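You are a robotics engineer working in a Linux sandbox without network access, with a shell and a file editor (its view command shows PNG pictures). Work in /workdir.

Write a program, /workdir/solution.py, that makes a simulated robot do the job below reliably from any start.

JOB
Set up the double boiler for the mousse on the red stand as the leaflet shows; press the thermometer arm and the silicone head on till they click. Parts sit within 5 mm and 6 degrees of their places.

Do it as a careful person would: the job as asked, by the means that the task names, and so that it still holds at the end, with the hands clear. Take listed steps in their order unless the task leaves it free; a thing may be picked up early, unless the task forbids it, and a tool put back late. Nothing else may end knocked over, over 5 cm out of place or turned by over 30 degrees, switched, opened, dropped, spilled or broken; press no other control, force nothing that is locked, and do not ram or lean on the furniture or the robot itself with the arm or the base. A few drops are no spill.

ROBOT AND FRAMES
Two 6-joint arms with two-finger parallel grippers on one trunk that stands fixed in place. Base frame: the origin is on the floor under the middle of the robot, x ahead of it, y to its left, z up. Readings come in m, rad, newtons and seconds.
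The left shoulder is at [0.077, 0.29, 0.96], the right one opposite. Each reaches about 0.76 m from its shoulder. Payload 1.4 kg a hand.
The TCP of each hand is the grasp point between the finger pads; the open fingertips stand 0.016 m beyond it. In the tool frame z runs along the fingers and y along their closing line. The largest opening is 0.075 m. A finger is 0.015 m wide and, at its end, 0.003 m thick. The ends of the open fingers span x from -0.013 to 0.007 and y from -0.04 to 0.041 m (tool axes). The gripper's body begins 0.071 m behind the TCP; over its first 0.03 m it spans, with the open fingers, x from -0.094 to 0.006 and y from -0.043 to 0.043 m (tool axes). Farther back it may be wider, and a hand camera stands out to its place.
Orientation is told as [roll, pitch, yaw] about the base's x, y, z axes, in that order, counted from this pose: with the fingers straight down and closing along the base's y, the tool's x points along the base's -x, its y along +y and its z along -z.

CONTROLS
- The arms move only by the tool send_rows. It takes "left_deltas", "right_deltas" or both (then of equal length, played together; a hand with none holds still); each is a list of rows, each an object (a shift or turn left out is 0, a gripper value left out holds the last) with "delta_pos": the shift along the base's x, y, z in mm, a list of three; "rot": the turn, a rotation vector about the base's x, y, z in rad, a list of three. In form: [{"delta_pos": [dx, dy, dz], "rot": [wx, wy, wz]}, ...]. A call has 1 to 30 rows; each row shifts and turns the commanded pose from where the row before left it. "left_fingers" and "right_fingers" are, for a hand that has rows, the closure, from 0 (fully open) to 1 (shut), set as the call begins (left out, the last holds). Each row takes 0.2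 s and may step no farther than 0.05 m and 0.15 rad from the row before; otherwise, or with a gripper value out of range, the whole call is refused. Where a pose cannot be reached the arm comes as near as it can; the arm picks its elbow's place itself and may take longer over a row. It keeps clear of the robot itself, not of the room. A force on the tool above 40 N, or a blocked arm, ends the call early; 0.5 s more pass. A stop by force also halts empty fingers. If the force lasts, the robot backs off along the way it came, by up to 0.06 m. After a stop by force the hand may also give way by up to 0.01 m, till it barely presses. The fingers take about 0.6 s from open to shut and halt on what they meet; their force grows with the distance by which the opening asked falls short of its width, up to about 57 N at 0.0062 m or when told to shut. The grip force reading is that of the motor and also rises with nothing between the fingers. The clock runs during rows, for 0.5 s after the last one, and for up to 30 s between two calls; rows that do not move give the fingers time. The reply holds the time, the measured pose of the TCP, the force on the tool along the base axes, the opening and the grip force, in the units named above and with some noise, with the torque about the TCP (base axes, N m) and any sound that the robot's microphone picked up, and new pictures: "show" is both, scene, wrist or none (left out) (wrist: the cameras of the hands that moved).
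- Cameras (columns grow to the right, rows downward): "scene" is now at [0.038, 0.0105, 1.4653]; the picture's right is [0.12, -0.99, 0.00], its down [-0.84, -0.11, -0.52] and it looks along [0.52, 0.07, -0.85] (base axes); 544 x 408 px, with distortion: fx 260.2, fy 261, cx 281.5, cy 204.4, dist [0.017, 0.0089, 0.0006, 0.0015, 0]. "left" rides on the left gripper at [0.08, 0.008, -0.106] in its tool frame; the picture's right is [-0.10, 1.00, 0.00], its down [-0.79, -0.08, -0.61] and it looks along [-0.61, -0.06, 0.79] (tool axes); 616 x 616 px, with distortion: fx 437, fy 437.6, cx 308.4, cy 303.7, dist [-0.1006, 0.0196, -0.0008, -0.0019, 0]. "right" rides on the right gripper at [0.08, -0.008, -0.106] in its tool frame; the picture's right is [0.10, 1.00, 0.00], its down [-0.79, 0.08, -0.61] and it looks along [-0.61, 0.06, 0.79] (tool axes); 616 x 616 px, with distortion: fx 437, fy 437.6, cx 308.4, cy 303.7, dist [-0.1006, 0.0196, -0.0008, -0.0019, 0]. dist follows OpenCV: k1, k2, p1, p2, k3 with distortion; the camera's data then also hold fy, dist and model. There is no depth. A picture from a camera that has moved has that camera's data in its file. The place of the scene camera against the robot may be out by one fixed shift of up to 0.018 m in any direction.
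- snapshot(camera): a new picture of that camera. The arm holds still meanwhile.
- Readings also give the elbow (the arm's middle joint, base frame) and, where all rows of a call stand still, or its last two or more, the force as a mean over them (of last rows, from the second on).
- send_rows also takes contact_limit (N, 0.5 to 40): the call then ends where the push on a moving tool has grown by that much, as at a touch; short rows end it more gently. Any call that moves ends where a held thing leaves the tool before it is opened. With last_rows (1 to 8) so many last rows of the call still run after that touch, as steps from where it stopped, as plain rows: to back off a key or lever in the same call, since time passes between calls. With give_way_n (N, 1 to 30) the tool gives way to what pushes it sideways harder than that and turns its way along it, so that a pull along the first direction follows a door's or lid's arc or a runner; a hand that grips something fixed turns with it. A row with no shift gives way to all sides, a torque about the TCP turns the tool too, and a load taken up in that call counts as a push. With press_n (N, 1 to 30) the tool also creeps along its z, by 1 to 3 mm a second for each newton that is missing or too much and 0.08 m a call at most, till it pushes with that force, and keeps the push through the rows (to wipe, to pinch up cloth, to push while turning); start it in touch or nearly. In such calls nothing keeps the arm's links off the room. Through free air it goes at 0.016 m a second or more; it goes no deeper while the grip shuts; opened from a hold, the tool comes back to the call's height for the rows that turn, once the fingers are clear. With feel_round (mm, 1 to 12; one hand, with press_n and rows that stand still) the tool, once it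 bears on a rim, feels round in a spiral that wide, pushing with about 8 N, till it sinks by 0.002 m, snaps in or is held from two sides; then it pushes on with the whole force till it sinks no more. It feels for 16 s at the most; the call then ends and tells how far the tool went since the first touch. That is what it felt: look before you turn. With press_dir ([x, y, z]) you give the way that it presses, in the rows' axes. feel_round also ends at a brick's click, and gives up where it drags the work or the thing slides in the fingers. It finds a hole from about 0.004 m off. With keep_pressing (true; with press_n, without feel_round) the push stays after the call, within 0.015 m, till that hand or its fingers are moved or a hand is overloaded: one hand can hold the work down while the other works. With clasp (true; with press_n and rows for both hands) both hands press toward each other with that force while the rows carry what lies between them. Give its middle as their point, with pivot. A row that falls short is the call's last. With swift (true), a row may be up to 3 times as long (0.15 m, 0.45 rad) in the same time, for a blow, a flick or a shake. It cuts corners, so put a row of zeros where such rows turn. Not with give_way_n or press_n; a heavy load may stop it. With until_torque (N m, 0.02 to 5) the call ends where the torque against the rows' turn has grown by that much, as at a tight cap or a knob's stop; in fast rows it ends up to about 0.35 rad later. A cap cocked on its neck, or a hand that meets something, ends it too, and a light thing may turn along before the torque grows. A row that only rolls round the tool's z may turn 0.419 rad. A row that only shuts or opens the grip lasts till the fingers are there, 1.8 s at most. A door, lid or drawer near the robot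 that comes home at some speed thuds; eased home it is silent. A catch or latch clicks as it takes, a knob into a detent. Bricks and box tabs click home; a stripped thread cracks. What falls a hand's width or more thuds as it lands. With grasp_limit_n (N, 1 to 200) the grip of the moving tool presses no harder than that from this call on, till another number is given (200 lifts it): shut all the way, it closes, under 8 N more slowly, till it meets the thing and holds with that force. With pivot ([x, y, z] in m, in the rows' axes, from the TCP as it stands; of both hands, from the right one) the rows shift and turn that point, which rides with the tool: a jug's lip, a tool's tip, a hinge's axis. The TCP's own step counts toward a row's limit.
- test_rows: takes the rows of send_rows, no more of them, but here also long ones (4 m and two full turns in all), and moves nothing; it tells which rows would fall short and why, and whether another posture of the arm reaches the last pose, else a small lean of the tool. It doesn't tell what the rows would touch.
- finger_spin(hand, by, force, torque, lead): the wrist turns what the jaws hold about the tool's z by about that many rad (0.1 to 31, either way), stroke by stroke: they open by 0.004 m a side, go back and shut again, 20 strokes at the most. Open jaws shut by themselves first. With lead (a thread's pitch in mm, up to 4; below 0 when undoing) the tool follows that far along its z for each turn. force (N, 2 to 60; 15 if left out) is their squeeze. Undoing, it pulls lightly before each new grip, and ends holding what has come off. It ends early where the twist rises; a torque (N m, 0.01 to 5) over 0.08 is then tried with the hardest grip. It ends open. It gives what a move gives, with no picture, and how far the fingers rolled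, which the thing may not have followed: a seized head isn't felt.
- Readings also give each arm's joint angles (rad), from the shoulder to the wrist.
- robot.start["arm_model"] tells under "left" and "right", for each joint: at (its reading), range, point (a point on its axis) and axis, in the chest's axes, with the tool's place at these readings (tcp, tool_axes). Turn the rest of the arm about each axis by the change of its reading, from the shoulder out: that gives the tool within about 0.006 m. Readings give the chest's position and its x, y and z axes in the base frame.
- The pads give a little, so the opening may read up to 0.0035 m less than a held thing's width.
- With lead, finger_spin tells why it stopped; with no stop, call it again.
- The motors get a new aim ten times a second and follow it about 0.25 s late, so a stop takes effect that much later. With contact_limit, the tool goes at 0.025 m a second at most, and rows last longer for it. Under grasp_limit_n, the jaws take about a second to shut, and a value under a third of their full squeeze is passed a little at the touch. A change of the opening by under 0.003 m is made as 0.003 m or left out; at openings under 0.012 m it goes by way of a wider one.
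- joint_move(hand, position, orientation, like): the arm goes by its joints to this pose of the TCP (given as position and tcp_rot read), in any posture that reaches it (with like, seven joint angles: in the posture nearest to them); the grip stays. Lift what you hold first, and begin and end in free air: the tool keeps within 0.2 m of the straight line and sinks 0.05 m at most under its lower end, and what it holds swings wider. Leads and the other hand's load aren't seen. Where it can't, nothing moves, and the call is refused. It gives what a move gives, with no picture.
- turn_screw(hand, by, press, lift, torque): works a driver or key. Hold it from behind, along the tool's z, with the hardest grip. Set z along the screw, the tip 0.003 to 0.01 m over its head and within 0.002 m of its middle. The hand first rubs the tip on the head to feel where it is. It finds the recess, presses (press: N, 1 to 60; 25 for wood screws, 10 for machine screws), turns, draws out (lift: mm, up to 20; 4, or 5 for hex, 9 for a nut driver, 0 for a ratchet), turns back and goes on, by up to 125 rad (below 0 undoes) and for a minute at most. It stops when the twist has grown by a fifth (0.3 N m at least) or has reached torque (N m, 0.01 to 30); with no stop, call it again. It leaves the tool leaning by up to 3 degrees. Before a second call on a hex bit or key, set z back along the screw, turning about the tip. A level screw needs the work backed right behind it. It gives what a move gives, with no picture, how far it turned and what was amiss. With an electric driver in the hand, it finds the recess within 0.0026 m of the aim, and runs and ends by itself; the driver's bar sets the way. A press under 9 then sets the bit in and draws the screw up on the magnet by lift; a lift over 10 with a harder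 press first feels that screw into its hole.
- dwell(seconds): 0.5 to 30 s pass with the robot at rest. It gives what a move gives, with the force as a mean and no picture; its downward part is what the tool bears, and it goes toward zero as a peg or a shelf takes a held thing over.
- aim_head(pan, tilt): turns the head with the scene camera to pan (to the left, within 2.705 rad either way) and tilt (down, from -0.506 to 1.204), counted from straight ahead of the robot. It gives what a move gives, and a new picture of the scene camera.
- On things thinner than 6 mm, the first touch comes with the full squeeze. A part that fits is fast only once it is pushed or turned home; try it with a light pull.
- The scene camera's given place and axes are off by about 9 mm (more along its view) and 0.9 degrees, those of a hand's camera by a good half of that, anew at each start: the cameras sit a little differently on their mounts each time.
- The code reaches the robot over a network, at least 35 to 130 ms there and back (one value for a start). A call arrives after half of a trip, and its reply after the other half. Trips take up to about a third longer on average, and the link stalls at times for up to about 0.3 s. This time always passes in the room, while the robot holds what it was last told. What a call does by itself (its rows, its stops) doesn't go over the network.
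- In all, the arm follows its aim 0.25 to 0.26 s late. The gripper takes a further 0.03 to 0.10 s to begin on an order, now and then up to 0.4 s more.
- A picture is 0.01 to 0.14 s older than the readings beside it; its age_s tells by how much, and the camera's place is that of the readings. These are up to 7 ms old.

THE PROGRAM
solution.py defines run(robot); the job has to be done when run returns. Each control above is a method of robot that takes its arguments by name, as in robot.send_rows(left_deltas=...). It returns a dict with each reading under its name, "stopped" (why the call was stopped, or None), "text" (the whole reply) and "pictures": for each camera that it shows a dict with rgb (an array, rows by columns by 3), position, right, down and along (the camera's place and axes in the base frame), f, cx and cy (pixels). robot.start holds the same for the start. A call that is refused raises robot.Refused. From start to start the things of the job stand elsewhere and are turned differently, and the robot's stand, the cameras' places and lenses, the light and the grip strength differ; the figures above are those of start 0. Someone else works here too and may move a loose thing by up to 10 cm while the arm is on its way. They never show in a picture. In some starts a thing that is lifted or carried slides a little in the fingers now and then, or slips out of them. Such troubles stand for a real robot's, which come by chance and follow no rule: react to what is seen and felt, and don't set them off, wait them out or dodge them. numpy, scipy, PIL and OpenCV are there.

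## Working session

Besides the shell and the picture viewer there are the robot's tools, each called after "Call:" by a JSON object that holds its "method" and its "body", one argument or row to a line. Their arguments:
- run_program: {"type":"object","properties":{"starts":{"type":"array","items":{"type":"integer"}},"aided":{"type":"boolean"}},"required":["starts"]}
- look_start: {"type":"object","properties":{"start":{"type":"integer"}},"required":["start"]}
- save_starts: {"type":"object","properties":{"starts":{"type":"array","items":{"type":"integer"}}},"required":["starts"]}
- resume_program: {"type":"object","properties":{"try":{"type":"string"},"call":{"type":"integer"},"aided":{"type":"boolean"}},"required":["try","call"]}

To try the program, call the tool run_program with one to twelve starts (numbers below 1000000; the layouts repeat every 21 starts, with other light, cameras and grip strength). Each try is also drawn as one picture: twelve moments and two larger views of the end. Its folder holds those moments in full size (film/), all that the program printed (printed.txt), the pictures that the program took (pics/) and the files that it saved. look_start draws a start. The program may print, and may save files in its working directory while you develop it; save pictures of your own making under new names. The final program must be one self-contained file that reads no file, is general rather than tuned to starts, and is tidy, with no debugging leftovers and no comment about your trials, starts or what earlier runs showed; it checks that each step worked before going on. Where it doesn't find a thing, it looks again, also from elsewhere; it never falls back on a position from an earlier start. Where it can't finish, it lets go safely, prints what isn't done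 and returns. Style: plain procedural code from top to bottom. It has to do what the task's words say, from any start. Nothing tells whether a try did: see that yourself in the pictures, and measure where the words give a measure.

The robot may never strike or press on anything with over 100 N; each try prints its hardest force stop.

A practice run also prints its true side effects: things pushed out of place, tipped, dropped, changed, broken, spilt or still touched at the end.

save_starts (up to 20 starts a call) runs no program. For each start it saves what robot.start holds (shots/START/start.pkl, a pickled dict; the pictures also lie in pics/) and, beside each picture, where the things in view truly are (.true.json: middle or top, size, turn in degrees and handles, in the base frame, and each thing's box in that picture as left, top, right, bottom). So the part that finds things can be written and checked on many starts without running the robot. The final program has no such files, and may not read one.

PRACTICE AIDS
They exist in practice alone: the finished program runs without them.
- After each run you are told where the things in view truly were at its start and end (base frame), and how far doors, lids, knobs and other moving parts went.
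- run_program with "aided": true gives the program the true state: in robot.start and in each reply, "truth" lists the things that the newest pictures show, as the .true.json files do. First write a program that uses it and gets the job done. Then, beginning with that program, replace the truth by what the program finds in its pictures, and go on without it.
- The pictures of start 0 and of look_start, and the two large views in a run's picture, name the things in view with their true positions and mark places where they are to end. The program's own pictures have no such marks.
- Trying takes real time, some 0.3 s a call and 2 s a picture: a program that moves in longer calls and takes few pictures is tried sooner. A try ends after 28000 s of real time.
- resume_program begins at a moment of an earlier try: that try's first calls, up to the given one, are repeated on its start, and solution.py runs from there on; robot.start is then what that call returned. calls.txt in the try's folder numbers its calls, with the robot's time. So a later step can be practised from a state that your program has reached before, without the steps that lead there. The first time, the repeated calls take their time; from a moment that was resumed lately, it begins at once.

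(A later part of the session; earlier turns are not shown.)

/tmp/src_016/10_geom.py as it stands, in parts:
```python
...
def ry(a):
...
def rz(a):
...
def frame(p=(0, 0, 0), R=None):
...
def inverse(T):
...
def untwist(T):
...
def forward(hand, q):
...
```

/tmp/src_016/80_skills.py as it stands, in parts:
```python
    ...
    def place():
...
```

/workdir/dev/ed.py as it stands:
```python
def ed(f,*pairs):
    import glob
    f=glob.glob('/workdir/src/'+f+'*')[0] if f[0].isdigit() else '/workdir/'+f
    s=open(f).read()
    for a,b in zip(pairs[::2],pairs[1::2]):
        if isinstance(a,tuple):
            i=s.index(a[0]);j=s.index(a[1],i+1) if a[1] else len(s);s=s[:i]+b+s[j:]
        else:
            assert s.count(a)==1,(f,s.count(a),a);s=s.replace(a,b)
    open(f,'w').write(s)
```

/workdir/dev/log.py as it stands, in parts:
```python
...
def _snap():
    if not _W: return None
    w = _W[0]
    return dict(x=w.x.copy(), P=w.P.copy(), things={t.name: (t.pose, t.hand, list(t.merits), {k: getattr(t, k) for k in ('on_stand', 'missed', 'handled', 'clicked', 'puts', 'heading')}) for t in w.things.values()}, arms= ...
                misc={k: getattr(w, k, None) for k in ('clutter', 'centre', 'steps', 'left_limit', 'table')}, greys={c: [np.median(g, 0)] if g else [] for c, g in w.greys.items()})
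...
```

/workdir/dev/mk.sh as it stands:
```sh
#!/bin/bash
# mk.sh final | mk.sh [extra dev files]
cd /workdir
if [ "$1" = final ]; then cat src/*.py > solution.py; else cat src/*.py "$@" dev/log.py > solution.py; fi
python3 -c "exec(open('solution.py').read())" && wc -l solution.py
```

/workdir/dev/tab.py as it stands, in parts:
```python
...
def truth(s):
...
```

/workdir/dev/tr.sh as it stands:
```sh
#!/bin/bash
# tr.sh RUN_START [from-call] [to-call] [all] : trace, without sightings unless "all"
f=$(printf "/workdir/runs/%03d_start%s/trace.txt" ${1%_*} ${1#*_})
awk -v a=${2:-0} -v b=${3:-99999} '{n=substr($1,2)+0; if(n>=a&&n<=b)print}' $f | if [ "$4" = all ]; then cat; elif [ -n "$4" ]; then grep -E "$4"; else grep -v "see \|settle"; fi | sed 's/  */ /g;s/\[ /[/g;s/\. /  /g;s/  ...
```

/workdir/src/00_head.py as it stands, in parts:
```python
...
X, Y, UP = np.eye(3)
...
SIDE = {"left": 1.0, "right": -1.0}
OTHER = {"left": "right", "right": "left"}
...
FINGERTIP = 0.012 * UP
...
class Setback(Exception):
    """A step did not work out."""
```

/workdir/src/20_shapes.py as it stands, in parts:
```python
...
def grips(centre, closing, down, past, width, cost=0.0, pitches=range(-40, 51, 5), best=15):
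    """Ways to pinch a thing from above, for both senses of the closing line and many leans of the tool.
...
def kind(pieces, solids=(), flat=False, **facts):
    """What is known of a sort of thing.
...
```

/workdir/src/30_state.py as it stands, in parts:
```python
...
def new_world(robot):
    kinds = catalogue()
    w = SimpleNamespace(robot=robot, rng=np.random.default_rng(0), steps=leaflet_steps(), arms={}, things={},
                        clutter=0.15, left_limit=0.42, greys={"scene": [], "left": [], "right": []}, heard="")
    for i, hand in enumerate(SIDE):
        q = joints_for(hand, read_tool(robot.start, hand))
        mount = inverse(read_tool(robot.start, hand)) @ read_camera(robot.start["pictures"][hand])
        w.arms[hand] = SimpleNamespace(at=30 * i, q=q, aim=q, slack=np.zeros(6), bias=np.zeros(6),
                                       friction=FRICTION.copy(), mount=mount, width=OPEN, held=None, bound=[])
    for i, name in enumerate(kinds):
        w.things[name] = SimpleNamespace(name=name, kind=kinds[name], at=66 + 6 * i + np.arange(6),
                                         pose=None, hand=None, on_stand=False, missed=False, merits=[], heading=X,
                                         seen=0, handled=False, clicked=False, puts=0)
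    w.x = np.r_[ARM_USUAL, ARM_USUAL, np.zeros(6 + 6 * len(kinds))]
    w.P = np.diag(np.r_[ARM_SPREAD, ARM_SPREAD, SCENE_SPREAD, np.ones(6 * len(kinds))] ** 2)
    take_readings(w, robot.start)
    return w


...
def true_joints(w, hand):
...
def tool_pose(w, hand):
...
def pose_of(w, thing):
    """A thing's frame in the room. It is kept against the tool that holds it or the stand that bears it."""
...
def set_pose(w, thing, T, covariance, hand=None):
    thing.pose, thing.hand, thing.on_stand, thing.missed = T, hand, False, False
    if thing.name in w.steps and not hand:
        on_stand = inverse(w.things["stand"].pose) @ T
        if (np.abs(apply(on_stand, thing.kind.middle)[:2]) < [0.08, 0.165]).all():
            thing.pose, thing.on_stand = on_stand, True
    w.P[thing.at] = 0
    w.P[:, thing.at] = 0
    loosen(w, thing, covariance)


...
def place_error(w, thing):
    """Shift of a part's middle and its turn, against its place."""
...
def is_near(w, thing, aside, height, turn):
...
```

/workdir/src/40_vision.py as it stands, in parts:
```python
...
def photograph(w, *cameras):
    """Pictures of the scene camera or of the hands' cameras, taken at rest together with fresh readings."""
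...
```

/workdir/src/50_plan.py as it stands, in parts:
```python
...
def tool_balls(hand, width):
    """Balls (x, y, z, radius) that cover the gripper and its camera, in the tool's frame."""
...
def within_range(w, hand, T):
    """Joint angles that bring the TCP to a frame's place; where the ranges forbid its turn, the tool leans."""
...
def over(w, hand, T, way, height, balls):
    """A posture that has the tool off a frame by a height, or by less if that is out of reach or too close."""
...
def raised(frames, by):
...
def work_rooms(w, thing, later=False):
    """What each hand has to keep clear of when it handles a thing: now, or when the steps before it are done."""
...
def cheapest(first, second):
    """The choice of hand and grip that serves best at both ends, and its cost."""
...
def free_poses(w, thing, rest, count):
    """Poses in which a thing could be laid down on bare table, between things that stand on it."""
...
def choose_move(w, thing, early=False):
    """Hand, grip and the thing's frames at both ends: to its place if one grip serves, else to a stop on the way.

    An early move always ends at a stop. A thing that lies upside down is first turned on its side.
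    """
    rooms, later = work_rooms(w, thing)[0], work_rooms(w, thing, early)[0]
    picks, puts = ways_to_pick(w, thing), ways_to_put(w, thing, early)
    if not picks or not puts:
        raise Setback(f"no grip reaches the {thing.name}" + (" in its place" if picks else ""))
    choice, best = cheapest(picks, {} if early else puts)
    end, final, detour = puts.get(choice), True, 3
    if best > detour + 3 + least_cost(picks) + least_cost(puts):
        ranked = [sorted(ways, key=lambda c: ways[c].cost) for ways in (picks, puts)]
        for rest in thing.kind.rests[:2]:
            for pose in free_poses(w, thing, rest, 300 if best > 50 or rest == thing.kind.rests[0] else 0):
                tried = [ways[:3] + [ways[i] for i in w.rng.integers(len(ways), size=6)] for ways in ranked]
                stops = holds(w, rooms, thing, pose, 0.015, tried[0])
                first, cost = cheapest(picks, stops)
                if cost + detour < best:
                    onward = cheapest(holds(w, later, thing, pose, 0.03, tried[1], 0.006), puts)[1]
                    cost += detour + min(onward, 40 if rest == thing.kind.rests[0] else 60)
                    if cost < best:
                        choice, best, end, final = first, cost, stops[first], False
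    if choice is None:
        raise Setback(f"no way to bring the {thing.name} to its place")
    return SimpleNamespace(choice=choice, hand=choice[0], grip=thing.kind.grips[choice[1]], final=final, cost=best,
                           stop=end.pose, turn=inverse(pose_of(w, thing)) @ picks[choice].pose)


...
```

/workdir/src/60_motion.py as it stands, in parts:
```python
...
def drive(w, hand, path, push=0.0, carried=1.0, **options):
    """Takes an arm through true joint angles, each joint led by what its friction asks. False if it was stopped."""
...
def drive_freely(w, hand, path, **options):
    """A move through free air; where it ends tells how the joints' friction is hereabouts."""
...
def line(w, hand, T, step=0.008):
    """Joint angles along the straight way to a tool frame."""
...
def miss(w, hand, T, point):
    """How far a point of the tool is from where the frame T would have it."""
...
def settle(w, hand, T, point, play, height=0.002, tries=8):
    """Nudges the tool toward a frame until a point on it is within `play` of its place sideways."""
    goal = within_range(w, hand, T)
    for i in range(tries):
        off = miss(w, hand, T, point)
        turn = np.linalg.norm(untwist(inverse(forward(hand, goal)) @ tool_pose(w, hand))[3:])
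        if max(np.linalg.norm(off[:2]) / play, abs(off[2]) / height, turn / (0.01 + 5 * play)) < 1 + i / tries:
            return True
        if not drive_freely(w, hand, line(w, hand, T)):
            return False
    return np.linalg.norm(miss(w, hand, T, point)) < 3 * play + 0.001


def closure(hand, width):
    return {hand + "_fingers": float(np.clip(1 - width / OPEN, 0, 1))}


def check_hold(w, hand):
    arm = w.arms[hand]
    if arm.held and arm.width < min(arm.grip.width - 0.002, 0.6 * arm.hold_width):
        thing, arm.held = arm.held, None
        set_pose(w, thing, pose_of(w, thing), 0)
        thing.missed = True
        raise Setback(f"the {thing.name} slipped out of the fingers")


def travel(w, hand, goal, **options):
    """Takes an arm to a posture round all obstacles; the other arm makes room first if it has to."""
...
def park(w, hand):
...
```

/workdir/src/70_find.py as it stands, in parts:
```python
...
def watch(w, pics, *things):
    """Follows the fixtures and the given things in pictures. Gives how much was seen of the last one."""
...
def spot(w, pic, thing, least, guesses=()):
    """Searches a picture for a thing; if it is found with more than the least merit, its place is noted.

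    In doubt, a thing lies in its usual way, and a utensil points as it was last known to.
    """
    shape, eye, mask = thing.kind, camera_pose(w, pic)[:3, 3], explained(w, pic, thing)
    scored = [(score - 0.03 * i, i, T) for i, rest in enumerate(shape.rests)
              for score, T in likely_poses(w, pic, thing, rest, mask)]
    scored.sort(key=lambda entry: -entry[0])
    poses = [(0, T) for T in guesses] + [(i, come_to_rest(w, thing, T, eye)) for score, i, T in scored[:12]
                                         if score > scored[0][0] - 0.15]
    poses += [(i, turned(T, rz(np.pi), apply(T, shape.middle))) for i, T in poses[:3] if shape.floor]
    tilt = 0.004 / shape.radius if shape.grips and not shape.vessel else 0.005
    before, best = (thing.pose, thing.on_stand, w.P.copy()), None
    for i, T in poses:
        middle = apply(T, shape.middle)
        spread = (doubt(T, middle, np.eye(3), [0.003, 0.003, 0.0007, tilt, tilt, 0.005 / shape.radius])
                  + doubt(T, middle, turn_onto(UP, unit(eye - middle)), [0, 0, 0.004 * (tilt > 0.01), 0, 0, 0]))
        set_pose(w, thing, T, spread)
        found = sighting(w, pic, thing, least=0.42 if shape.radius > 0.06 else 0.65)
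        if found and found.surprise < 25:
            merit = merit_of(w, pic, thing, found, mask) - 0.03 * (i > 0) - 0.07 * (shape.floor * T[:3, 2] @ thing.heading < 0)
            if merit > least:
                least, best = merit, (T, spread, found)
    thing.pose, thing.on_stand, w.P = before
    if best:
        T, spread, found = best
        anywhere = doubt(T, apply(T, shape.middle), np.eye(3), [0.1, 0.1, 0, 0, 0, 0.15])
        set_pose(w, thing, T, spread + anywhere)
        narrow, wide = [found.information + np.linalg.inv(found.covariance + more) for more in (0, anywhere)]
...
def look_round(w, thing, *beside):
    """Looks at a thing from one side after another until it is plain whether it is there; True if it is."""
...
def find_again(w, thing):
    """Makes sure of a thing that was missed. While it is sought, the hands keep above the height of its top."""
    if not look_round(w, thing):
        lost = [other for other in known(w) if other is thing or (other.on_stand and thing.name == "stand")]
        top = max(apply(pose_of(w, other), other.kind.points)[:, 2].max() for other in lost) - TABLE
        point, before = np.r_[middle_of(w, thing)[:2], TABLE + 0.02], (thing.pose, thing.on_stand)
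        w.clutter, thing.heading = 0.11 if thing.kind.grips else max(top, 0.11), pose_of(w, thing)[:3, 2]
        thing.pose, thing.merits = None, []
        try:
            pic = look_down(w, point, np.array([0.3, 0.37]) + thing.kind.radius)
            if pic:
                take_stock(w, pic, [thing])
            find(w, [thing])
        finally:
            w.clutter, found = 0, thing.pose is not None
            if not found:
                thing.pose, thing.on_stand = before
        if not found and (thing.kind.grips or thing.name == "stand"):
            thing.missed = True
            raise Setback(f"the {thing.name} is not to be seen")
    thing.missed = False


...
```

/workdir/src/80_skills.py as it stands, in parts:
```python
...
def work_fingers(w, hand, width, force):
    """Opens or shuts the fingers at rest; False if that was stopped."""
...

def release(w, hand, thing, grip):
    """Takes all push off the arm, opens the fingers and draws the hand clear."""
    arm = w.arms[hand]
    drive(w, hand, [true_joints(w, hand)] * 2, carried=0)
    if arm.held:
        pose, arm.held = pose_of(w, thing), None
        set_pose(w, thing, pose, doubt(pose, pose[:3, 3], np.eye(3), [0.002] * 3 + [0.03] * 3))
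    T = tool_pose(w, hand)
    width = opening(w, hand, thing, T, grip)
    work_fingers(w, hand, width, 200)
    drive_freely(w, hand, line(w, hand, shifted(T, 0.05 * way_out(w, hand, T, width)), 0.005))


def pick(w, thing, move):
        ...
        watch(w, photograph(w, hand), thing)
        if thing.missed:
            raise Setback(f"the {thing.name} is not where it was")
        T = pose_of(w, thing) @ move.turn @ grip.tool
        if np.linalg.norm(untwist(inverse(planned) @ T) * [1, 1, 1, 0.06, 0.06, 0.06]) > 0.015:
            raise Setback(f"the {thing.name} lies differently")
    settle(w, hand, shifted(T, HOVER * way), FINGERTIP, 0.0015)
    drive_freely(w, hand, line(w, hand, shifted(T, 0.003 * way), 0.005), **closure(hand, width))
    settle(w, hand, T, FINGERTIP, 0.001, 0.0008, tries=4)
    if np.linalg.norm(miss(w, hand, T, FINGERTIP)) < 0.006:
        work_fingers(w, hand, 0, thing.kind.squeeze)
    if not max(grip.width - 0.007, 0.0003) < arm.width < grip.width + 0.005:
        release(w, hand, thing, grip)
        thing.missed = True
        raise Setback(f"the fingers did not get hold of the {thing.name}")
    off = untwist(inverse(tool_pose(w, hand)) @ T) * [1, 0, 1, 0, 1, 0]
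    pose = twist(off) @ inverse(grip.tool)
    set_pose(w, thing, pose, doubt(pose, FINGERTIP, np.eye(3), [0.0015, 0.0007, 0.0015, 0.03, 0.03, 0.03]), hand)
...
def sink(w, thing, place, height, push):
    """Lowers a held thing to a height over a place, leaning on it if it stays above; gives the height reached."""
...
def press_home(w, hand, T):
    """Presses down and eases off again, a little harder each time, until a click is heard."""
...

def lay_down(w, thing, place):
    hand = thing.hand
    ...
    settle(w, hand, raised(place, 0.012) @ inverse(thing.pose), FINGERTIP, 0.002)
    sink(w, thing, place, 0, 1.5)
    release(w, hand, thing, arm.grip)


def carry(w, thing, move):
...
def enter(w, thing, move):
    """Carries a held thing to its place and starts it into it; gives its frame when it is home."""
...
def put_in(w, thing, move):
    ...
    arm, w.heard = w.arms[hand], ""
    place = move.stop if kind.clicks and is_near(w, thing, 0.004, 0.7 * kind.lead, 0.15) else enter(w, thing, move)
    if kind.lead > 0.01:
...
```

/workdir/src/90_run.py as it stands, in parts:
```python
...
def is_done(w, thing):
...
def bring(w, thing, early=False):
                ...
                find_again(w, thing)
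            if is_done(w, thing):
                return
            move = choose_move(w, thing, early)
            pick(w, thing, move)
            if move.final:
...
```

Call:
{"method": "run_program", "body": {
  "starts": [2],
  "aided": true
}}

```text
start 2: the program ran to its end; ended at 469 s after 308 calls; force stops 0; side effects: none; picture: runs/019_start2/film.png
truly, at the start (base frame, m): pot stand middle [0.472, -0.023, 0.821], turned -91.0 degrees; small steel pot middle [0.321, 0.339, 0.776], turned 77.0 degrees; small glass bowl middle [0.719, 0.347, 0.773], turned -140.0 degrees; chocolate chunk middle [0.32, -0.16, 0.748], turned -144.0 degrees; chocolate chunk middle [0.31, 0.037, 0.756], turned -100.0 degrees; chocolate chunk middle [0.289, -0.047, 0.753], turned 15.0 degrees; yolk cup middle [0.307, 0.159, 0.761], turned 128.0 degrees; beech spatula middle [0.417, -0.402, 0.763], turned -91.0 degrees; spatula handle middle [0.422, -0.342, 0.764], turned -91.0 degrees; dial thermometer middle [0.466, -0.252, 0.755], turned 140.0 degrees; silicone head middle [0.357, -0.27, 0.765], turned -91.0 degrees; thermometer arm middle [0.661, -0.327, 0.747], turned -137.0 degrees; chocolate platter middle [0.321, -0.009, 0.744], turned -79.0 degrees; utensil rest middle [0.428, -0.334, 0.793], turned -91.0 degrees; door lever middle [0.139, 0.522, 1.021], turned to -0.0 degrees (shut 0.0, open 40.0)
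truly, at the end (base frame, m): pot stand middle [0.472, -0.023, 0.821], turned -91.0 degrees; small steel pot middle [0.321, 0.339, 0.776], turned 77.0 degrees; small glass bowl middle [0.719, 0.347, 0.773], turned -140.0 degrees; chocolate chunk middle [0.32, -0.16, 0.748], turned -144.0 degrees; chocolate chunk middle [0.31, 0.037, 0.756], turned -100.0 degrees; chocolate chunk middle [0.289, -0.047, 0.753], turned 15.0 degrees; yolk cup middle [0.307, 0.159, 0.761], turned 128.0 degrees; beech spatula middle [0.417, -0.402, 0.763], turned -91.0 degrees; spatula handle middle [0.422, -0.342, 0.764], turned -91.0 degrees; dial thermometer middle [0.466, -0.252, 0.755], turned 140.0 degrees; silicone head middle [0.357, -0.27, 0.765], turned -91.0 degrees; thermometer arm middle [0.661, -0.327, 0.747], turned -137.0 degrees; door lever middle [0.139, 0.522, 1.021], turned to -0.0 degrees (shut 0.0, open 40.0); utensil rest middle [0.428, -0.334, 0.793], turned -91.0 degrees
truly, parts that move: door lever turns from 0 (shut) to 40 (open) degrees: -0 at the start, -0 to -0 on the way, -0 at the end
1. -25.] tip at [-41.   9. -28.] out -4.7 [0, 1, 2, 3, 4, 5]
[-45.  19. -25.] tip at [-41.  18. -28.] out -4.9 [3, 2, 5, 3, 1, 5]
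[-65.   3. -45.] tip at [-66.   2. -44.] out 1.4 [-2, -1, 0, -1, 5]
[-65.  11. -45.] tip at [-66.   9. -44.] out 1.3 [0, 2, 1, -1, 5]
[-65.  19. -45.] tip at [-67.  19. -46.] out 0.8 [0, -2, -4, 0, 5, 11]
[-65.  27. -45.] tip at [-63.  28. -48.] out -3.3 [1, -3, 0, 1, 1, 7]
[-78.   3. -58.] tip at [-75.   0. -62.] out -4.7 [1, 2, 3, 4, 3, 5]
[-78.  11. -58.] tip at [-84.  11. -51.] out 9.4 [2, 0, 2, 7]
[-78.  19. -58.] tip at [-84.  17. -52.] out 8.8 [0, 2, 2, 7]
[-78.  27. -58.] tip at [-96.  25. -40.] out 25.5 [6]
[-90.   3. -70.] tip at [-85.   4. -74.] out -6.4 [1, 2, 0, 2, 3, 4]
[-90.  11. -70.] tip at [-86.  10. -74.] out -5.5 [1, -3, -1, 1, -1, 4]
[-90.  19. -70.] tip at [-85.  18. -76.] out -7.5 [-3, -1, -2, -1, 0, 2]
[-90.  27. -70.] tip at [-85.  27. -74.] out -6.5 [-3, 0, 0, -1, 0, 3]
[  0.   9. -10.] tip at [  1.   5. -12.] out -4.7 [1, 0, 1, 1, 1, 5]
[-22.   9. -10.] tip at [-21.   5. -12.] out -3.9 [1, 1, 1, 1, 1, 6]
[  0.  16. -30.] tip at [  1.  12. -33.] out -4.5 [-2, -2, -2, -1, 0, 6]
[-22.  16. -30.] tip at [-20.  13. -33.] out -4.1 [-2, -1, -1, -1, 0, 6]
[  0.  22. -48.] tip at [  1.  19. -51.] out -3.9 [0, 1, 1, 1, 1, 6]
[-22.  22. -48.] tip at [-21.  18. -51.] out -4.8 [1, 1, 0, 1, 1, 5]
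[-45.  22. -48.] tip at [-44.  17. -51.] out -6.1 [1, 0, 1, 1, 0, 4]
[  0.  27. -62.] tip at [  1.  22. -65.] out -5.6 [1, -1, 0, 1, 1, 4]
[-22.  27. -62.] tip at [-21.  23. -65.] out -5.3 [-1, 3, -1, 1, 1, 5]
[-45.  27. -62.] tip at [-44.  23. -66.] out -5.1 [2, 2, 1, 1, 2, 5]
[-70.  27. -62.] tip at [-70.  24. -66.] out -4.5 [0, 1, 0, 2, 1, 6]
[  5.   3. -15.] tip at [  4.   5. -19.] out -2.1 [-3, -3, -3, -2, 4, 8]
[  5.   8. -35.] tip at [  4.  10. -38.] out -1.7 [1, 1, 1, 0, 4, 8]
[  5.  10. -55.] tip at [  4.  11. -58.] out -1.8 [2, 1, 1, 1, 3, 8]
jm [ 1.3 -0.1  1.4 -2.3  1.5 -0.5] t: 452.0
left_position: [0.3613, 0.31, 1.0683]
left_tcp_rot: [0.021, -0.629, -0.019]
left_contact_fo
[  1.4 -17.2  -1.9  -4.7  -8.5   2.9]
[-10.3   4.8  12.9   0.6  -8.   -1.6]
[ -6.4 -21.6   3.7 -10.   -8.9  -2.3]
[-10.3  10.5   7.8   4.9  -8.4  -4.8]
jm [   3.4   74.7 -268.8  139.6    4.6    3.5] t: 460.7
left_position: [0.3827, 0.3188, 1.1664]
left_tcp_rot: [0.043, -0.853, -0.045]
left_contact_
[ -4.6 -14.4  -8.4  16.   -7.4  -4.1]
[-10.4  21.2   4.9   1.3  -9.   -5.9]
[  0.5 -16.2  -5.4   0.7 -10.7  -1.5]
[ 2.7 11.8 -0.7  6.6  1.8  6.1]
```

```bash
cd /workdir && sed -n 2,7p runs/019_start2/printed.txt
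```

```text
[-20.   3.   0.] tip at [-18.   2.  -2.] out -2.9 [1, 2, 1, 2, 3, 7]
[-20.  11.   0.] tip at [-19.   9.  -3.] out -2.8 [4, 5, 4, 4, 3, 7]
[-45.   3. -25.] tip at [-42.   2. -29.] out -5.2 [2, 0, 0, 0, 1, 5]
[-45.  11. -25.] tip at [-41.   9. -28.] out -4.7 [0, 1, 2, 3, 4, 5]
[-45.  19. -25.] tip at [-41.  18. -28.] out -4.9 [3, 2, 5, 3, 1, 5]
[-65.   3. -45.] tip at [-66.   2. -44.] out 1.4 [-2, -1, 0, -1, 5]
```

```bash
cd /workdir/dev && python3 - <<'E'
from ed import ed
ed('50','''    for z in (14.3, 9, 2, -5, -13, -22, -32, -44, -58):
''','''    roots = [(x, 12.5, -56, 10) for x in range(-77, 0, 12)] + [(x, 19, -48, 3.5) for x in range(-84, -30, 12)]
    roots += [(-84, 6, -48, 3.5), (-72, 6, -48, 3.5)]
    balls += [(x, side * (500 * width + y), z, r) for x, y, z, r in roots for side in (1, -1)]
    for z in (14.3, 9, 2, -5, -13, -22, -32, -44):
''')
E
cat p1.py
```

```text
from s import *
for s in eval(sys.argv[1]):
    w=true_world(s);out=[];t0=time.time()
    for name in w.steps:
        t=w.things[name]
        if t.pose is not None:
          try:
            for k in range(3):
                m=choose_move(w,t);T=m.stop@m.grip.tool
                out.append(f"{name.split()[-1][:4]}:{m.hand[0]}{m.cost:.0f}"+(f"/{np.degrees(np.arccos(-T[2,2])):.0f}" if m.final else '>'))
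                if m.final: break
                t.pose=m.stop
          except Setback as e: out.append('!!'+str(e).upper())
        t.pose=goal_of(w,t)
    print(s,f'{time.time()-t0:.0f}s',' '.join(out))
```

```bash
cd /workdir/dev && python3 - <<'E'
from ed import ed
ed('20',
'''    turns: how often it looks alike in a full turn; rests: the turns about its y in which it can lie;
    lead: how deep it goes into its place; play: how far off it may be on entering; press: the push that seats it.
''','''    turns: how often it looks alike in a full turn; rests: the turns about its y in which it can lie; stops: those in
    which it may be let go on the way; lead: how deep it goes into its place; play: how far off it may be on
    entering; press: the push that seats it; pushes: where shut fingers can press on it, if it has to click.
''',
'''    usual = dict(turns=1, yaws=np.pi, rests=[0], floor=0.0, colour=(0, 0, 0), grips=[], mass=0.02, squeeze=200,
                 lead=0.0, play=0.001, press=2, clicks=False, vessel=False, glass=False, mouth=None, match=0.55)
''','''    usual = dict(turns=1, yaws=np.pi, rests=[0], stops=[0], floor=0.0, colour=(0, 0, 0), grips=[], pushes=[],
                 mass=0.02, squeeze=200, lead=0.0, play=0.001, press=2, vessel=False, glass=False, mouth=None,
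                 match=0.55)
''',
'turns=4, rests=[0, 104, 180],','turns=4, rests=[0, 104, 180], stops=[0, 40, 115],',
('        grips=sum([grips((0, y, 7), X, down','    thermometer = kind('),
'''        grips=sum([grips((0, y, 7), X, -UP, 5, 17.7, y / 10) for y in (1, 15, 35, 55)]
                  + [grips((0, 75.3, 7), rz(a) @ X, -UP, 5, 20.6, 5) for a in (-0.45, 0.45)]
                  + [grips((0, 30, 7), UP, down, 6, 14, 4) for down in (X, -X)], []),
        pushes=sum([grips((0, 10, 14), rz(a) @ X, -UP, 0, 0, pitches=range(0, 61, 10)) for a in np.arange(6) * np.pi / 6], []),
        rests=[0, 90, -90], lead=0.014, play=0.0007, press=3, colour=(-0.8, 0.02, -0.01))
''',
'rests=[80, 155, 180],','rests=[80, 155, 180], stops=[80, 105],',
'turns=2, rests=[90], floor=0.02, lead=0.043, play=0.0007, press=4, colour=(0.58','turns=2, rests=[90], stops=[90], floor=0.02, lead=0.043, play=0.0007, press=4, colour=(0.58',
'        turns=2, rests=[90], floor=0.02, lead=0.028, play=0.0007, press=3, clicks=True,','''        pushes=grips((0, 0, 76), Y, -UP, 0, 0, pitches=range(0, 81, 5), best=30),
        turns=2, rests=[90], stops=[90], floor=0.02, lead=0.028, play=0.0007, press=3,''',
'turns=2, rests=[90], floor=0.02, lead=0.043, play=0.0007, press=4, colour=(0.3,','turns=2, rests=[90], stops=[90], floor=0.02, lead=0.043, play=0.0007, press=4, colour=(0.3,')
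ed('30','thing.clicked == thing.kind.clicks','thing.clicked == bool(thing.kind.pushes)','heard="")','heard="", mishaps=[])')
ed('50',
'''def holds(w, rooms, thing, pose, rise, choices, least=0.002):
    """For each choice of hand and grip, the best way to have the thing so at a pose: its cost and the tool's frame."""
''','''def holds(w, rooms, thing, pose, rise, choices, least=0.002):
    """For each choice of hand and grip, the best way to have the thing so at a pose. What has gone wrong costs more."""
''',
'''        grip = thing.kind.grips[i]
''','''        grip = (thing.kind.grips + thing.kind.pushes)[i]
''',
'''        best = 1e3
''','''        costs += sum(10 * np.exp(-(((tools - T) * [2, 2, 2, 40]) ** 2).sum((1, 2))) for T in w.mishaps)
        best = 1e3
''',
'pose=poses[k], gap=gap)','pose=poses[k], tool=tools[k])',
'''    An early move always ends at a stop. A thing that lies upside down is first turned on its side.
''','''    An early move always ends at a stop. A thing that lies upside down is turned over stop by stop.
''',
('        for rest in thing.kind.rests[:2]:','                tried ='),'''        for rank, rest in enumerate(thing.kind.stops):
            for pose in free_poses(w, thing, rest, 300 if best > 40 + 30 * rank or not rank else 0):
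''',
'min(onward, 40 if rest == thing.kind.rests[0] else 60)','(40 + 30 * rank if rank else min(onward, 40))')
E
python3 - <<'E'
from tab import truth
for n in ('chocolate chunk','thermometer arm','yolk cup'): print(n,sorted(round(t['tilt']) for s in range(21) for t in truth(s) if t['name']==n)[-12:])
E
./tr.sh 18_6 570 600; (python3 p1.py "[0,6,12,5,10,14]" > a.txt & python3 p1.py "[1,3,7,16,19,20]"; wait; cat a.txt)
```

```text
chocolate chunk [15, 17, 18, 18, 19, 20, 21, 22, 22, 22, 24, 25]
thermometer arm [0, 0, 0, 0, 0, 0, 0, 0, 0, 0, 7, 12]
yolk cup [0, 0, 0, 0, 0, 0, 0, 0, 0, 0, 0, 0]
[572 p166] fingers left 0 -> 16.8 59.5
[580 p169] sink to 0 push 1.5: [0.1 0.4 -0.2 0 -0 0 ] F [3.2, -0.3, 2.0]
[582 p169] fingers left 44 -> 43.9 0.0
[583 p169] MOVE th arm left final False cost 44.7 grip [0 1 7.] from [522.4 326.2 739.9] to [512.1 361.2 740 ] q [-3 46 92 22 93 9.] [-7 45 94 21 93 9.]
[592 p171] fingers left 0 -> 17.2 59.9
[593 p171] REPLY stopped in row 7 (left hand): the held thing left the tool; the commanded pose is now the measured one []
[593 p171] SETBACK the th arm slipped out of the fingers
[594 p171] SETBACK the th arm could not be put in its place
[595 p171] END cpu 173
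1 3s pot:l1/15 bowl:l1/30 1:l2/25 2:l3/15 3:l5/20 cup:r1/20 arm:r4/15 ther:r6/45 hand:r4/70 head:r3/70 spat:r4/90
3 4s pot:l1/15 bowl:l1/30 1:l2/35 !!NO GRIP REACHES THE CHUNK 2 3:l3/15 cup:r1/40 arm:l5/45 ther:r1/81 hand:r4/90 head:r2/85 spat:r9> spat:l3/90
7 4s pot:l1/15 bowl:l1/35 !!NO GRIP REACHES THE CHUNK 1 2:l3/15 3:l4/15 cup:l1/25 arm:r15> arm:l4/40 ther:r4/75 hand:r3/70 head:r2/75 spat:r2/90
16 6s pot:l1/15 bowl:l1/20 1:l7/15 2:l4/15 3:r8> 3:l3/15 cup:r2/45 arm:l4/25 ther:r1/81 hand:r3/85 head:r2/85 spat:r2/95
19 2s pot:l1/15 bowl:l1/40 1:l2/30 2:l3/15 3:l3/15 cup:r1/40 arm:r6/45 ther:r2/69 hand:r3/90 head:r2/85 spat:r3/100
20 4s pot:l1/15 bowl:l1/40 1:l2/25 2:l3/15 3:l3/15 cup:r1/35 arm:r7/50 ther:r9> ther:r1/81 hand:r5/90 head:r2/90 spat:r5/105
0 6s pot:l1/23 bowl:l1/45 1:l2/35 2:l5/20 3:l10/20 cup:r1/35 arm:r10/50 ther:l6/51 hand:r8> hand:r3/90 head:r2/95 spat:r8> spat:l2/100
6 7s pot:l1/23 bowl:l1/45 1:l2/30 2:l4/20 3:l10/20 cup:l2/35 arm:r15> arm:l8/45 ther:l11> ther:l1/69 hand:r9> hand:r3/90 head:r2/95 spat:r3/110
12 9s pot:l2/23 bowl:l1/40 1:l3/40 2:l9/25 3:l12/25 cup:r1/35 arm:l14> arm:r8/50 ther:r16> ther:r1/69 hand:r8> hand:r3/85 head:r2/90 spat:r8> spat:l3/100
5 2s pot:l1/23 bowl:l1/35 1:l3/30 2:l3/15 3:l5/15 cup:l2/35 arm:r7/50 hand:r3/90 head:r2/80 spat:r3/100
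10 4s pot:l1/23 bowl:l1/35 1:l2/30 2:l4/15 3:l8/20 cup:r1/45 arm:r7/50 ther:r6> ther:l1/63 hand:r2/90 head:r2/80 spat:r2/100
14 2s pot:l1/15 bowl:l1/45 1:l2/30 2:l3/15 3:l3/15 cup:l2/35 arm:l5/45 ther:r6/99 hand:r2/90 head:r2/90 spat:r2/100
```

```bash
cd /workdir/dev && python3 - <<'E'
from ed import ed
ed('50',('        ranked = [sorted(ways','    if choice is None'),
'''        for rank, rest in enumerate(thing.kind.stops):
            down = -ry(np.radians(rest))[2]
            ranked = [sorted([c for c in ways if thing.kind.grips[c[1]].tool[:3, 2] @ down > 0.6], key=lambda c: ways[c].cost)
                      for ways in (picks, {} if rank else puts)]
            for pose in free_poses(w, thing, rest, 300 if ranked[0] and best > 40 * rank else 0):
                tried = [set(ways[:3] + [ways[i] for i in w.rng.permutation(len(ways))[:6]]) for ways in ranked]
                stops = holds(w, rooms, thing, pose, 0.015, tried[0])
                first, cost = cheapest(picks, stops)
                if cost + detour < best:
                    onward = cheapest(holds(w, later, thing, pose, 0.03, tried[1], 0.006), puts)[1]
                    cost += detour + min(onward, 40 * (rank + 1))
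                    if cost < best:
                        choice, best, end, final = first, cost, stops[first], False
''')
ed('30','missed=False, merits','missed=False, lost=False, merits','clicked=False, puts=0','clicked=False, pushed=False, puts=0',
'thing.pose, thing.hand, thing.on_stand, thing.missed = T, hand, False, False','thing.pose, thing.hand = T, hand\n    thing.on_stand = thing.missed = thing.lost = False')
ed('60','''        thing.missed = True
        raise Setback(f"the {thing.name} slipped''','''        thing.missed = thing.lost = True
        raise Setback(f"the {thing.name} slipped''',
('    goal = within_range(w, hand, T)\n    for i in range(tries)','def closure'),
'''    arm, goal = w.arms[hand], within_range(w, hand, T)
    before = arm.bias, arm.friction
    for i in range(tries):
        off = miss(w, hand, T, point)
        turn = np.linalg.norm(untwist(inverse(forward(hand, goal)) @ tool_pose(w, hand))[3:])
        if max(np.linalg.norm(off[:2]) / play, abs(off[2]) / height, turn / (0.01 + 5 * play)) < 1 + i / tries:
            return True
        if not drive_freely(w, hand, line(w, hand, T)):
            break
    arm.bias, arm.friction = before
    return np.linalg.norm(miss(w, hand, T, point)) < 3 * play + 0.001


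''')
ed('70','    if not look_round(w, thing):','    if thing.lost or not look_round(w, thing):',
'            thing.missed = True\n            raise','            thing.missed = thing.lost = True\n            raise',
'''    scored = [(score - 0.03 * i, i, T)''','''    unusual = 0.03 if thing.handled or shape.rests[0] else 0.12
    scored = [(score - unusual * (i > 0), i, T)''',
'mask) - 0.03 * (i > 0) -','mask) - unusual * (i > 0) -')
ed('80',('    settle(w, hand, T, FINGERTIP, 0.001, 0.0008','        thing.missed = True'),
'''    settle(w, hand, T, FINGERTIP, 0.001, 0.0008, tries=4)
    off = miss(w, hand, T, FINGERTIP)
    if off[2] > 0.002:
        ease(w, hand)
    shut = np.linalg.norm(off) < 0.006 and off[2] < 0.004 and work_fingers(w, hand, 0, thing.kind.squeeze)
    if not (shut and max(grip.width - 0.007, 0.0003) < arm.width < grip.width + 0.005):
        w.mishaps.append(T)
        release(w, hand, thing, grip)
''',
'''def release(w, hand, thing, grip):
    """Takes all push off the arm, opens the fingers and draws the hand clear."""
    arm = w.arms[hand]
    drive(w, hand, [true_joints(w, hand)] * 2, carried=0)
''','''def ease(w, hand):
    """Takes all push off an arm."""
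    drive(w, hand, [true_joints(w, hand)] * 2, carried=0)


def release(w, hand, thing, grip):
    """Opens the fingers and draws the hand clear."""
    arm = w.arms[hand]
    ease(w, hand)
''',
'''def lay_down(''','''def push_on(w, thing):
    """Presses a part that sits loosely on its place home with the shut fingertips."""
    kind, thing.pushed, w.heard = thing.kind, True, ""
    choices = [(hand, len(kind.grips) + i) for hand in SIDE for i in range(len(kind.pushes))]
    ways = holds(w, work_rooms(w, thing)[0], thing, pose_of(w, thing), 0.02, choices, -0.002)
    if not ways:
        raise Setback(f"no finger reaches the {thing.name}")
    (hand, _), way = min(ways.items(), key=lambda item: item[1].cost)
    tip, on_thing = 0.015 * UP, inverse(pose_of(w, thing)) @ way.tool
    park(w, OTHER[hand])
    travel(w, hand, over(w, hand, way.tool, UP, 0.03, tool_balls(hand, 0)), **closure(hand, 0))
    watch(w, photograph(w, hand), thing)
    T = pose_of(w, thing) @ on_thing
    settle(w, hand, raised(T, 0.008), tip, 0.001)
    drive(w, hand, line(w, hand, raised(T, -0.002), 0.003))
    thing.clicked = press_home(w, hand, raised(T, -0.002 - max(place_error(w, thing)[2], 0)))
    drive_freely(w, hand, line(w, hand, raised(T, 0.03)))
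    thing.missed = True


def lay_down(''',
'''    sink(w, thing, place, 0, 1.5)
    release(w, hand, thing, arm.grip)
''','''    sink(w, thing, place, 0, 1.5)
    release(w, hand, thing, arm.grip)
    thing.missed = thing.lost = abs(np.degrees(np.arccos(0.9999 * place[2, 2])) - thing.kind.rests[0]) > 20
''',
('    place = move.stop if kind.clicks','    release(w, hand, thing, arm.grip)\n    arm.bound'),
'''    place = enter(w, thing, move)
    if kind.lead > 0.01:
        sink(w, thing, place, 0, kind.press)
    if kind.pushes and np.linalg.norm(move.grip.centre[:2]) < 0.02:
        press_home(w, hand, place @ inverse(thing.pose))
    thing.clicked, thing.pushed = bool(kind.pushes) and "snap" in w.heard, False
''')
ed('90','''            move = choose_move(w, thing, early)
''','''            if thing.kind.pushes and not thing.pushed and is_near(w, thing, 0.005, 0.7 * thing.kind.lead, 0.2):
                push_on(w, thing)
                continue
            move = choose_move(w, thing, early)
''','''            if is_done(w, thing):
''','''            if is_done(w, thing) or thing.clicked:
''')
ed('dev/log.py',"('on_stand', 'missed',","('on_stand', 'lost', 'pushed', 'missed',")
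E
./mk.sh dev/fb.py; python3 p1.py "[6,20]"
```

```text
2070 solution.py
6 4s pot:l1/23 bowl:l1/45 1:l2/30 2:l4/20 3:l10/20 cup:l2/35 arm:r15> arm:l8/45 !!NO WAY TO BRING THE THERMOMETER TO ITS PLACE hand:r7> hand:r2/85 head:r2/95 spat:r3/110
20 2s pot:l1/15 bowl:l1/40 1:l2/25 2:l3/15 3:l3/15 cup:r1/35 arm:r7/50 !!NO WAY TO BRING THE THERMOMETER TO ITS PLACE hand:r5/90 head:r2/90 spat:r5/105
```

Call:
{"method": "run_program", "body": {
  "starts": [6,19,1,2],
  "aided": true
}}

```text
start 6: the program ran to its end; ended at 422 s after 153 calls; force stops 0; side effects: none; picture: runs/020_start6/film.png
truly, at the start (base frame, m): pot stand middle [0.603, 0.102, 0.821], turned -92.0 degrees; small steel pot middle [0.44, 0.44, 0.776], turned 33.0 degrees; small glass bowl middle [0.694, 0.436, 0.773], turned -5.0 degrees; chocolate chunk middle [0.471, 0.248, 0.748], turned 3.0 degrees; chocolate chunk middle [0.388, -0.028, 0.748], turned -142.0 degrees; chocolate chunk middle [0.407, 0.142, 0.756], turned 172.0 degrees; yolk cup middle [0.405, 0.28, 0.761], turned -171.0 degrees; beech spatula middle [0.508, -0.284, 0.763], turned -90.0 degrees; spatula handle middle [0.512, -0.227, 0.764], turned -92.0 degrees; dial thermometer middle [0.531, -0.198, 0.808], turned 10.0 degrees; silicone head middle [0.446, -0.153, 0.765], turned -90.0 degrees; thermometer arm middle [0.741, -0.298, 0.747], turned -150.0 degrees; chocolate platter middle [0.431, 0.108, 0.744], turned -80.0 degrees; door lever middle [0.239, 0.622, 1.021], turned to -0.0 degrees (shut 0.0, open 40.0); utensil rest middle [0.518, -0.216, 0.793], turned -90.0 degrees
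truly, at the end (base frame, m): pot stand middle [0.603, 0.102, 0.821], turned -92.0 degrees; small steel pot middle [0.607, 0.184, 0.784], turned -93.0 degrees; small glass bowl middle [0.607, 0.183, 0.815], turned -11.0 degrees; chocolate chunk middle [0.629, 0.171, 0.795], turned -33.0 degrees; chocolate chunk middle [0.388, -0.028, 0.748], turned -142.0 degrees; chocolate chunk middle [0.407, 0.142, 0.756], turned 172.0 degrees; yolk cup middle [0.405, 0.28, 0.761], turned -171.0 degrees; beech spatula middle [0.508, -0.284, 0.763], turned -90.0 degrees; spatula handle middle [0.512, -0.227, 0.764], turned -92.0 degrees; dial thermometer middle [0.531, -0.198, 0.808], turned 10.0 degrees; silicone head middle [0.446, -0.153, 0.765], turned -90.0 degrees; thermometer arm middle [0.741, -0.298, 0.747], turned -150.0 degrees; door lever middle [0.239, 0.622, 1.021], turned to -0.0 degrees (shut 0.0, open 40.0); utensil rest middle [0.518, -0.216, 0.793], turned -90.0 degrees; chocolate platter middle [0.431, 0.108, 0.744], turned -80.0 degrees
truly, parts that move: door lever turns from 0 (shut) to 40 (open) degrees: -0 at the start, -0 to -0 on the way, -0 at the end
no grip reaches the chunk 2 in its place
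no grip reaches the chunk 2 in its place
no grip reaches the chunk 2 in its place
no grip reaches the chunk 2 in its place
no grip reaches the chunk 2 in its place
no grip reaches the chunk 2 in its place
no grip reaches the chunk 2 in its place
no grip reaches the chunk 2 in its place
no grip reaches the chunk 2 in its place
the chunk 2 could not be put in its place
Not done: chunk 2, chunk 3, cup, thermometer arm, thermometer, spatula handle, silicone head, beech spatula

start 19: the program ran to its end; ended at 832 s after 366 calls; force stops 0; side effects: none; picture: runs/020_start19/film.png
truly, at the start (base frame, m): pot stand middle [0.525, 0.042, 0.821], turned -89.0 degrees; small steel pot middle [0.401, 0.389, 0.776], turned -135.0 degrees; small glass bowl middle [0.666, 0.364, 0.773], turned -87.0 degrees; chocolate chunk middle [0.389, -0.113, 0.748], turned -178.0 degrees; chocolate chunk middle [0.336, -0.13, 0.748], turned -166.0 degrees; chocolate chunk middle [0.319, 0.147, 0.748], turned -149.0 degrees; yolk cup middle [0.377, 0.223, 0.761], turned 122.0 degrees; beech spatula middle [0.473, -0.338, 0.763], turned -90.0 degrees; spatula handle middle [0.477, -0.278, 0.764], turned -90.0 degrees; dial thermometer middle [0.591, -0.202, 0.808], turned -90.0 degrees; silicone head middle [0.411, -0.207, 0.765], turned -90.0 degrees; thermometer arm middle [0.503, -0.407, 0.747], turned -166.0 degrees; chocolate platter middle [0.38, 0.07, 0.744], turned -90.0 degrees; utensil rest middle [0.483, -0.27, 0.793], turned -90.0 degrees
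truly, at the end (base frame, m): pot stand middle [0.525, 0.042, 0.821], turned -89.0 degrees; small steel pot middle [0.525, 0.127, 0.784], turned 90.0 degrees; small glass bowl middle [0.525, 0.126, 0.815], turned -77.0 degrees; chocolate chunk middle [0.524, 0.149, 0.795], turned 180.0 degrees; chocolate chunk middle [0.547, 0.112, 0.795], turned -121.0 degrees; chocolate chunk middle [0.503, 0.11, 0.795], turned -151.0 degrees; yolk cup middle [0.485, -0.055, 0.769], turned 98.0 degrees; beech spatula middle [0.578, -0.024, 0.863], turned -89.0 degrees; spatula handle middle [0.579, -0.089, 0.837], turned -89.0 degrees; dial thermometer middle [0.526, 0.09, 0.867], turned -11.0 degrees; silicone head middle [0.579, -0.089, 0.936], turned -89.0 degrees; thermometer arm middle [0.525, 0.053, 0.897], turned -90.0 degrees; door lever middle [0.189, 0.572, 1.021], turned to -0.0 degrees (shut 0.0, open 40.0); utensil rest middle [0.483, -0.27, 0.793], turned -90.0 degrees; chocolate platter middle [0.38, 0.07, 0.744], turned -90.0 degrees
truly, parts that move: door lever turns from 0 (shut) to 40 (open) degrees: -0 at the start, -0 to -0 on the way, -0 at the end
The double boiler is set up.

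start 1: the program ran to its end; ended at 1051 s after 488 calls; force stops 0; side effects: none; picture: runs/020_start1/film.png
truly, at the start (base frame, m): pot stand middle [0.466, -0.052, 0.821], turned -91.0 degrees; small steel pot middle [0.364, 0.303, 0.776], turned 79.0 degrees; small glass bowl middle [0.582, 0.264, 0.773], turned -170.0 degrees; chocolate chunk middle [0.32, -0.027, 0.756], turned -162.0 degrees; chocolate chunk middle [0.311, 0.055, 0.752], turned -115.0 degrees; chocolate chunk middle [0.33, -0.189, 0.748], turned 83.0 degrees; yolk cup middle [0.316, 0.132, 0.761], turned 33.0 degrees; beech spatula middle [0.413, -0.462, 0.763], turned -84.0 degrees; spatula handle middle [0.41, -0.402, 0.764], turned -84.0 degrees; dial thermometer middle [0.543, -0.322, 0.755], turned -178.0 degrees; silicone head middle [0.337, -0.339, 0.765], turned -84.0 degrees; thermometer arm middle [0.434, -0.328, 0.755], turned -174.0 degrees; chocolate platter middle [0.323, -0.05, 0.744], turned -90.0 degrees; utensil rest middle [0.415, -0.393, 0.793], turned -84.0 degrees; door lever middle [0.139, 0.472, 1.021], turned to -0.0 degrees (shut 0.0, open 40.0)
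truly, at the end (base frame, m): pot stand middle [0.466, -0.052, 0.821], turned -91.0 degrees; small steel pot middle [0.467, 0.032, 0.784], turned -91.0 degrees; small glass bowl middle [0.468, 0.032, 0.815], turned 168.0 degrees; chocolate chunk middle [0.491, 0.017, 0.795], turned -123.0 degrees; chocolate chunk middle [0.444, 0.019, 0.795], turned 29.0 degrees; chocolate chunk middle [0.468, 0.056, 0.795], turned 89.0 degrees; yolk cup middle [0.425, -0.148, 0.769], turned 11.0 degrees; beech spatula middle [0.517, -0.12, 0.863], turned -90.0 degrees; spatula handle middle [0.517, -0.184, 0.837], turned -90.0 degrees; dial thermometer middle [0.467, -0.005, 0.867], turned 169.0 degrees; silicone head middle [0.517, -0.184, 0.936], turned -91.0 degrees; thermometer arm middle [0.467, -0.041, 0.897], turned -91.0 degrees; door lever middle [0.139, 0.472, 1.021], turned to -0.0 degrees (shut 0.0, open 40.0); utensil rest middle [0.415, -0.393, 0.793], turned -84.0 degrees; chocolate platter middle [0.323, -0.05, 0.744], turned -90.0 degrees
truly, parts that move: door lever turns from 0 (shut) to 40 (open) degrees: -0 at the start, -0 to -0 on the way, -0 at the end
WRONG silicone head
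the chunk 3 is not where it was
the chunk 3 is not where it was
The double boiler is set up.

start 2: the program ran to its end; ended at 1227 s after 581 calls; force stops 0; side effects: none; picture: runs/020_start2/film.png
truly, at the start (base frame, m): pot stand middle [0.472, -0.023, 0.821], turned -91.0 degrees; small steel pot middle [0.321, 0.339, 0.776], turned 77.0 degrees; small glass bowl middle [0.719, 0.347, 0.773], turned -140.0 degrees; chocolate chunk middle [0.32, -0.16, 0.748], turned -144.0 degrees; chocolate chunk middle [0.31, 0.037, 0.756], turned -100.0 degrees; chocolate chunk middle [0.289, -0.047, 0.753], turned 15.0 degrees; yolk cup middle [0.307, 0.159, 0.761], turned 128.0 degrees; beech spatula middle [0.417, -0.402, 0.763], turned -91.0 degrees; spatula handle middle [0.422, -0.342, 0.764], turned -91.0 degrees; dial thermometer middle [0.466, -0.252, 0.755], turned 140.0 degrees; silicone head middle [0.357, -0.27, 0.765], turned -91.0 degrees; thermometer arm middle [0.661, -0.327, 0.747], turned -137.0 degrees; chocolate platter middle [0.321, -0.009, 0.744], turned -79.0 degrees; utensil rest middle [0.428, -0.334, 0.793], turned -91.0 degrees; door lever middle [0.139, 0.522, 1.021], turned to -0.0 degrees (shut 0.0, open 40.0)
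truly, at the end (base frame, m): pot stand middle [0.472, -0.023, 0.821], turned -91.0 degrees; small steel pot middle [0.474, 0.06, 0.784], turned -93.0 degrees; small glass bowl middle [0.474, 0.059, 0.815], turned -133.0 degrees; chocolate chunk middle [0.493, 0.047, 0.795], turned -122.0 degrees; chocolate chunk middle [0.472, 0.085, 0.795], turned -92.0 degrees; chocolate chunk middle [0.453, 0.049, 0.795], turned 122.0 degrees; yolk cup middle [0.43, -0.12, 0.769], turned 114.0 degrees; beech spatula middle [0.546, -0.402, 0.756], turned -90.0 degrees; spatula handle middle [0.523, -0.155, 0.837], turned -91.0 degrees; dial thermometer middle [0.471, 0.026, 0.867], turned -179.0 degrees; silicone head middle [0.522, -0.155, 0.936], turned -91.0 degrees; thermometer arm middle [0.471, -0.011, 0.897], turned -90.0 degrees; door lever middle [0.139, 0.522, 1.021], turned to -0.0 degrees (shut 0.0, open 40.0); utensil rest middle [0.428, -0.334, 0.793], turned -91.0 degrees; chocolate platter middle [0.321, -0.009, 0.744], turned -79.0 degrees
truly, parts that move: door lever turns from 0 (shut) to 40 (open) degrees: -0 at the start, -0 to -0 on the way, -0 at the end
the fingers did not get hold of the beech spatula
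no free way for the right hand
no free way for the right hand
no free way for the right hand
no free way for the right hand
no free way for the right hand
no free way for the right hand
no free way for the right hand
no free way for the right hand
the beech spatula could not be put in its place
Not done: beech spatula
```

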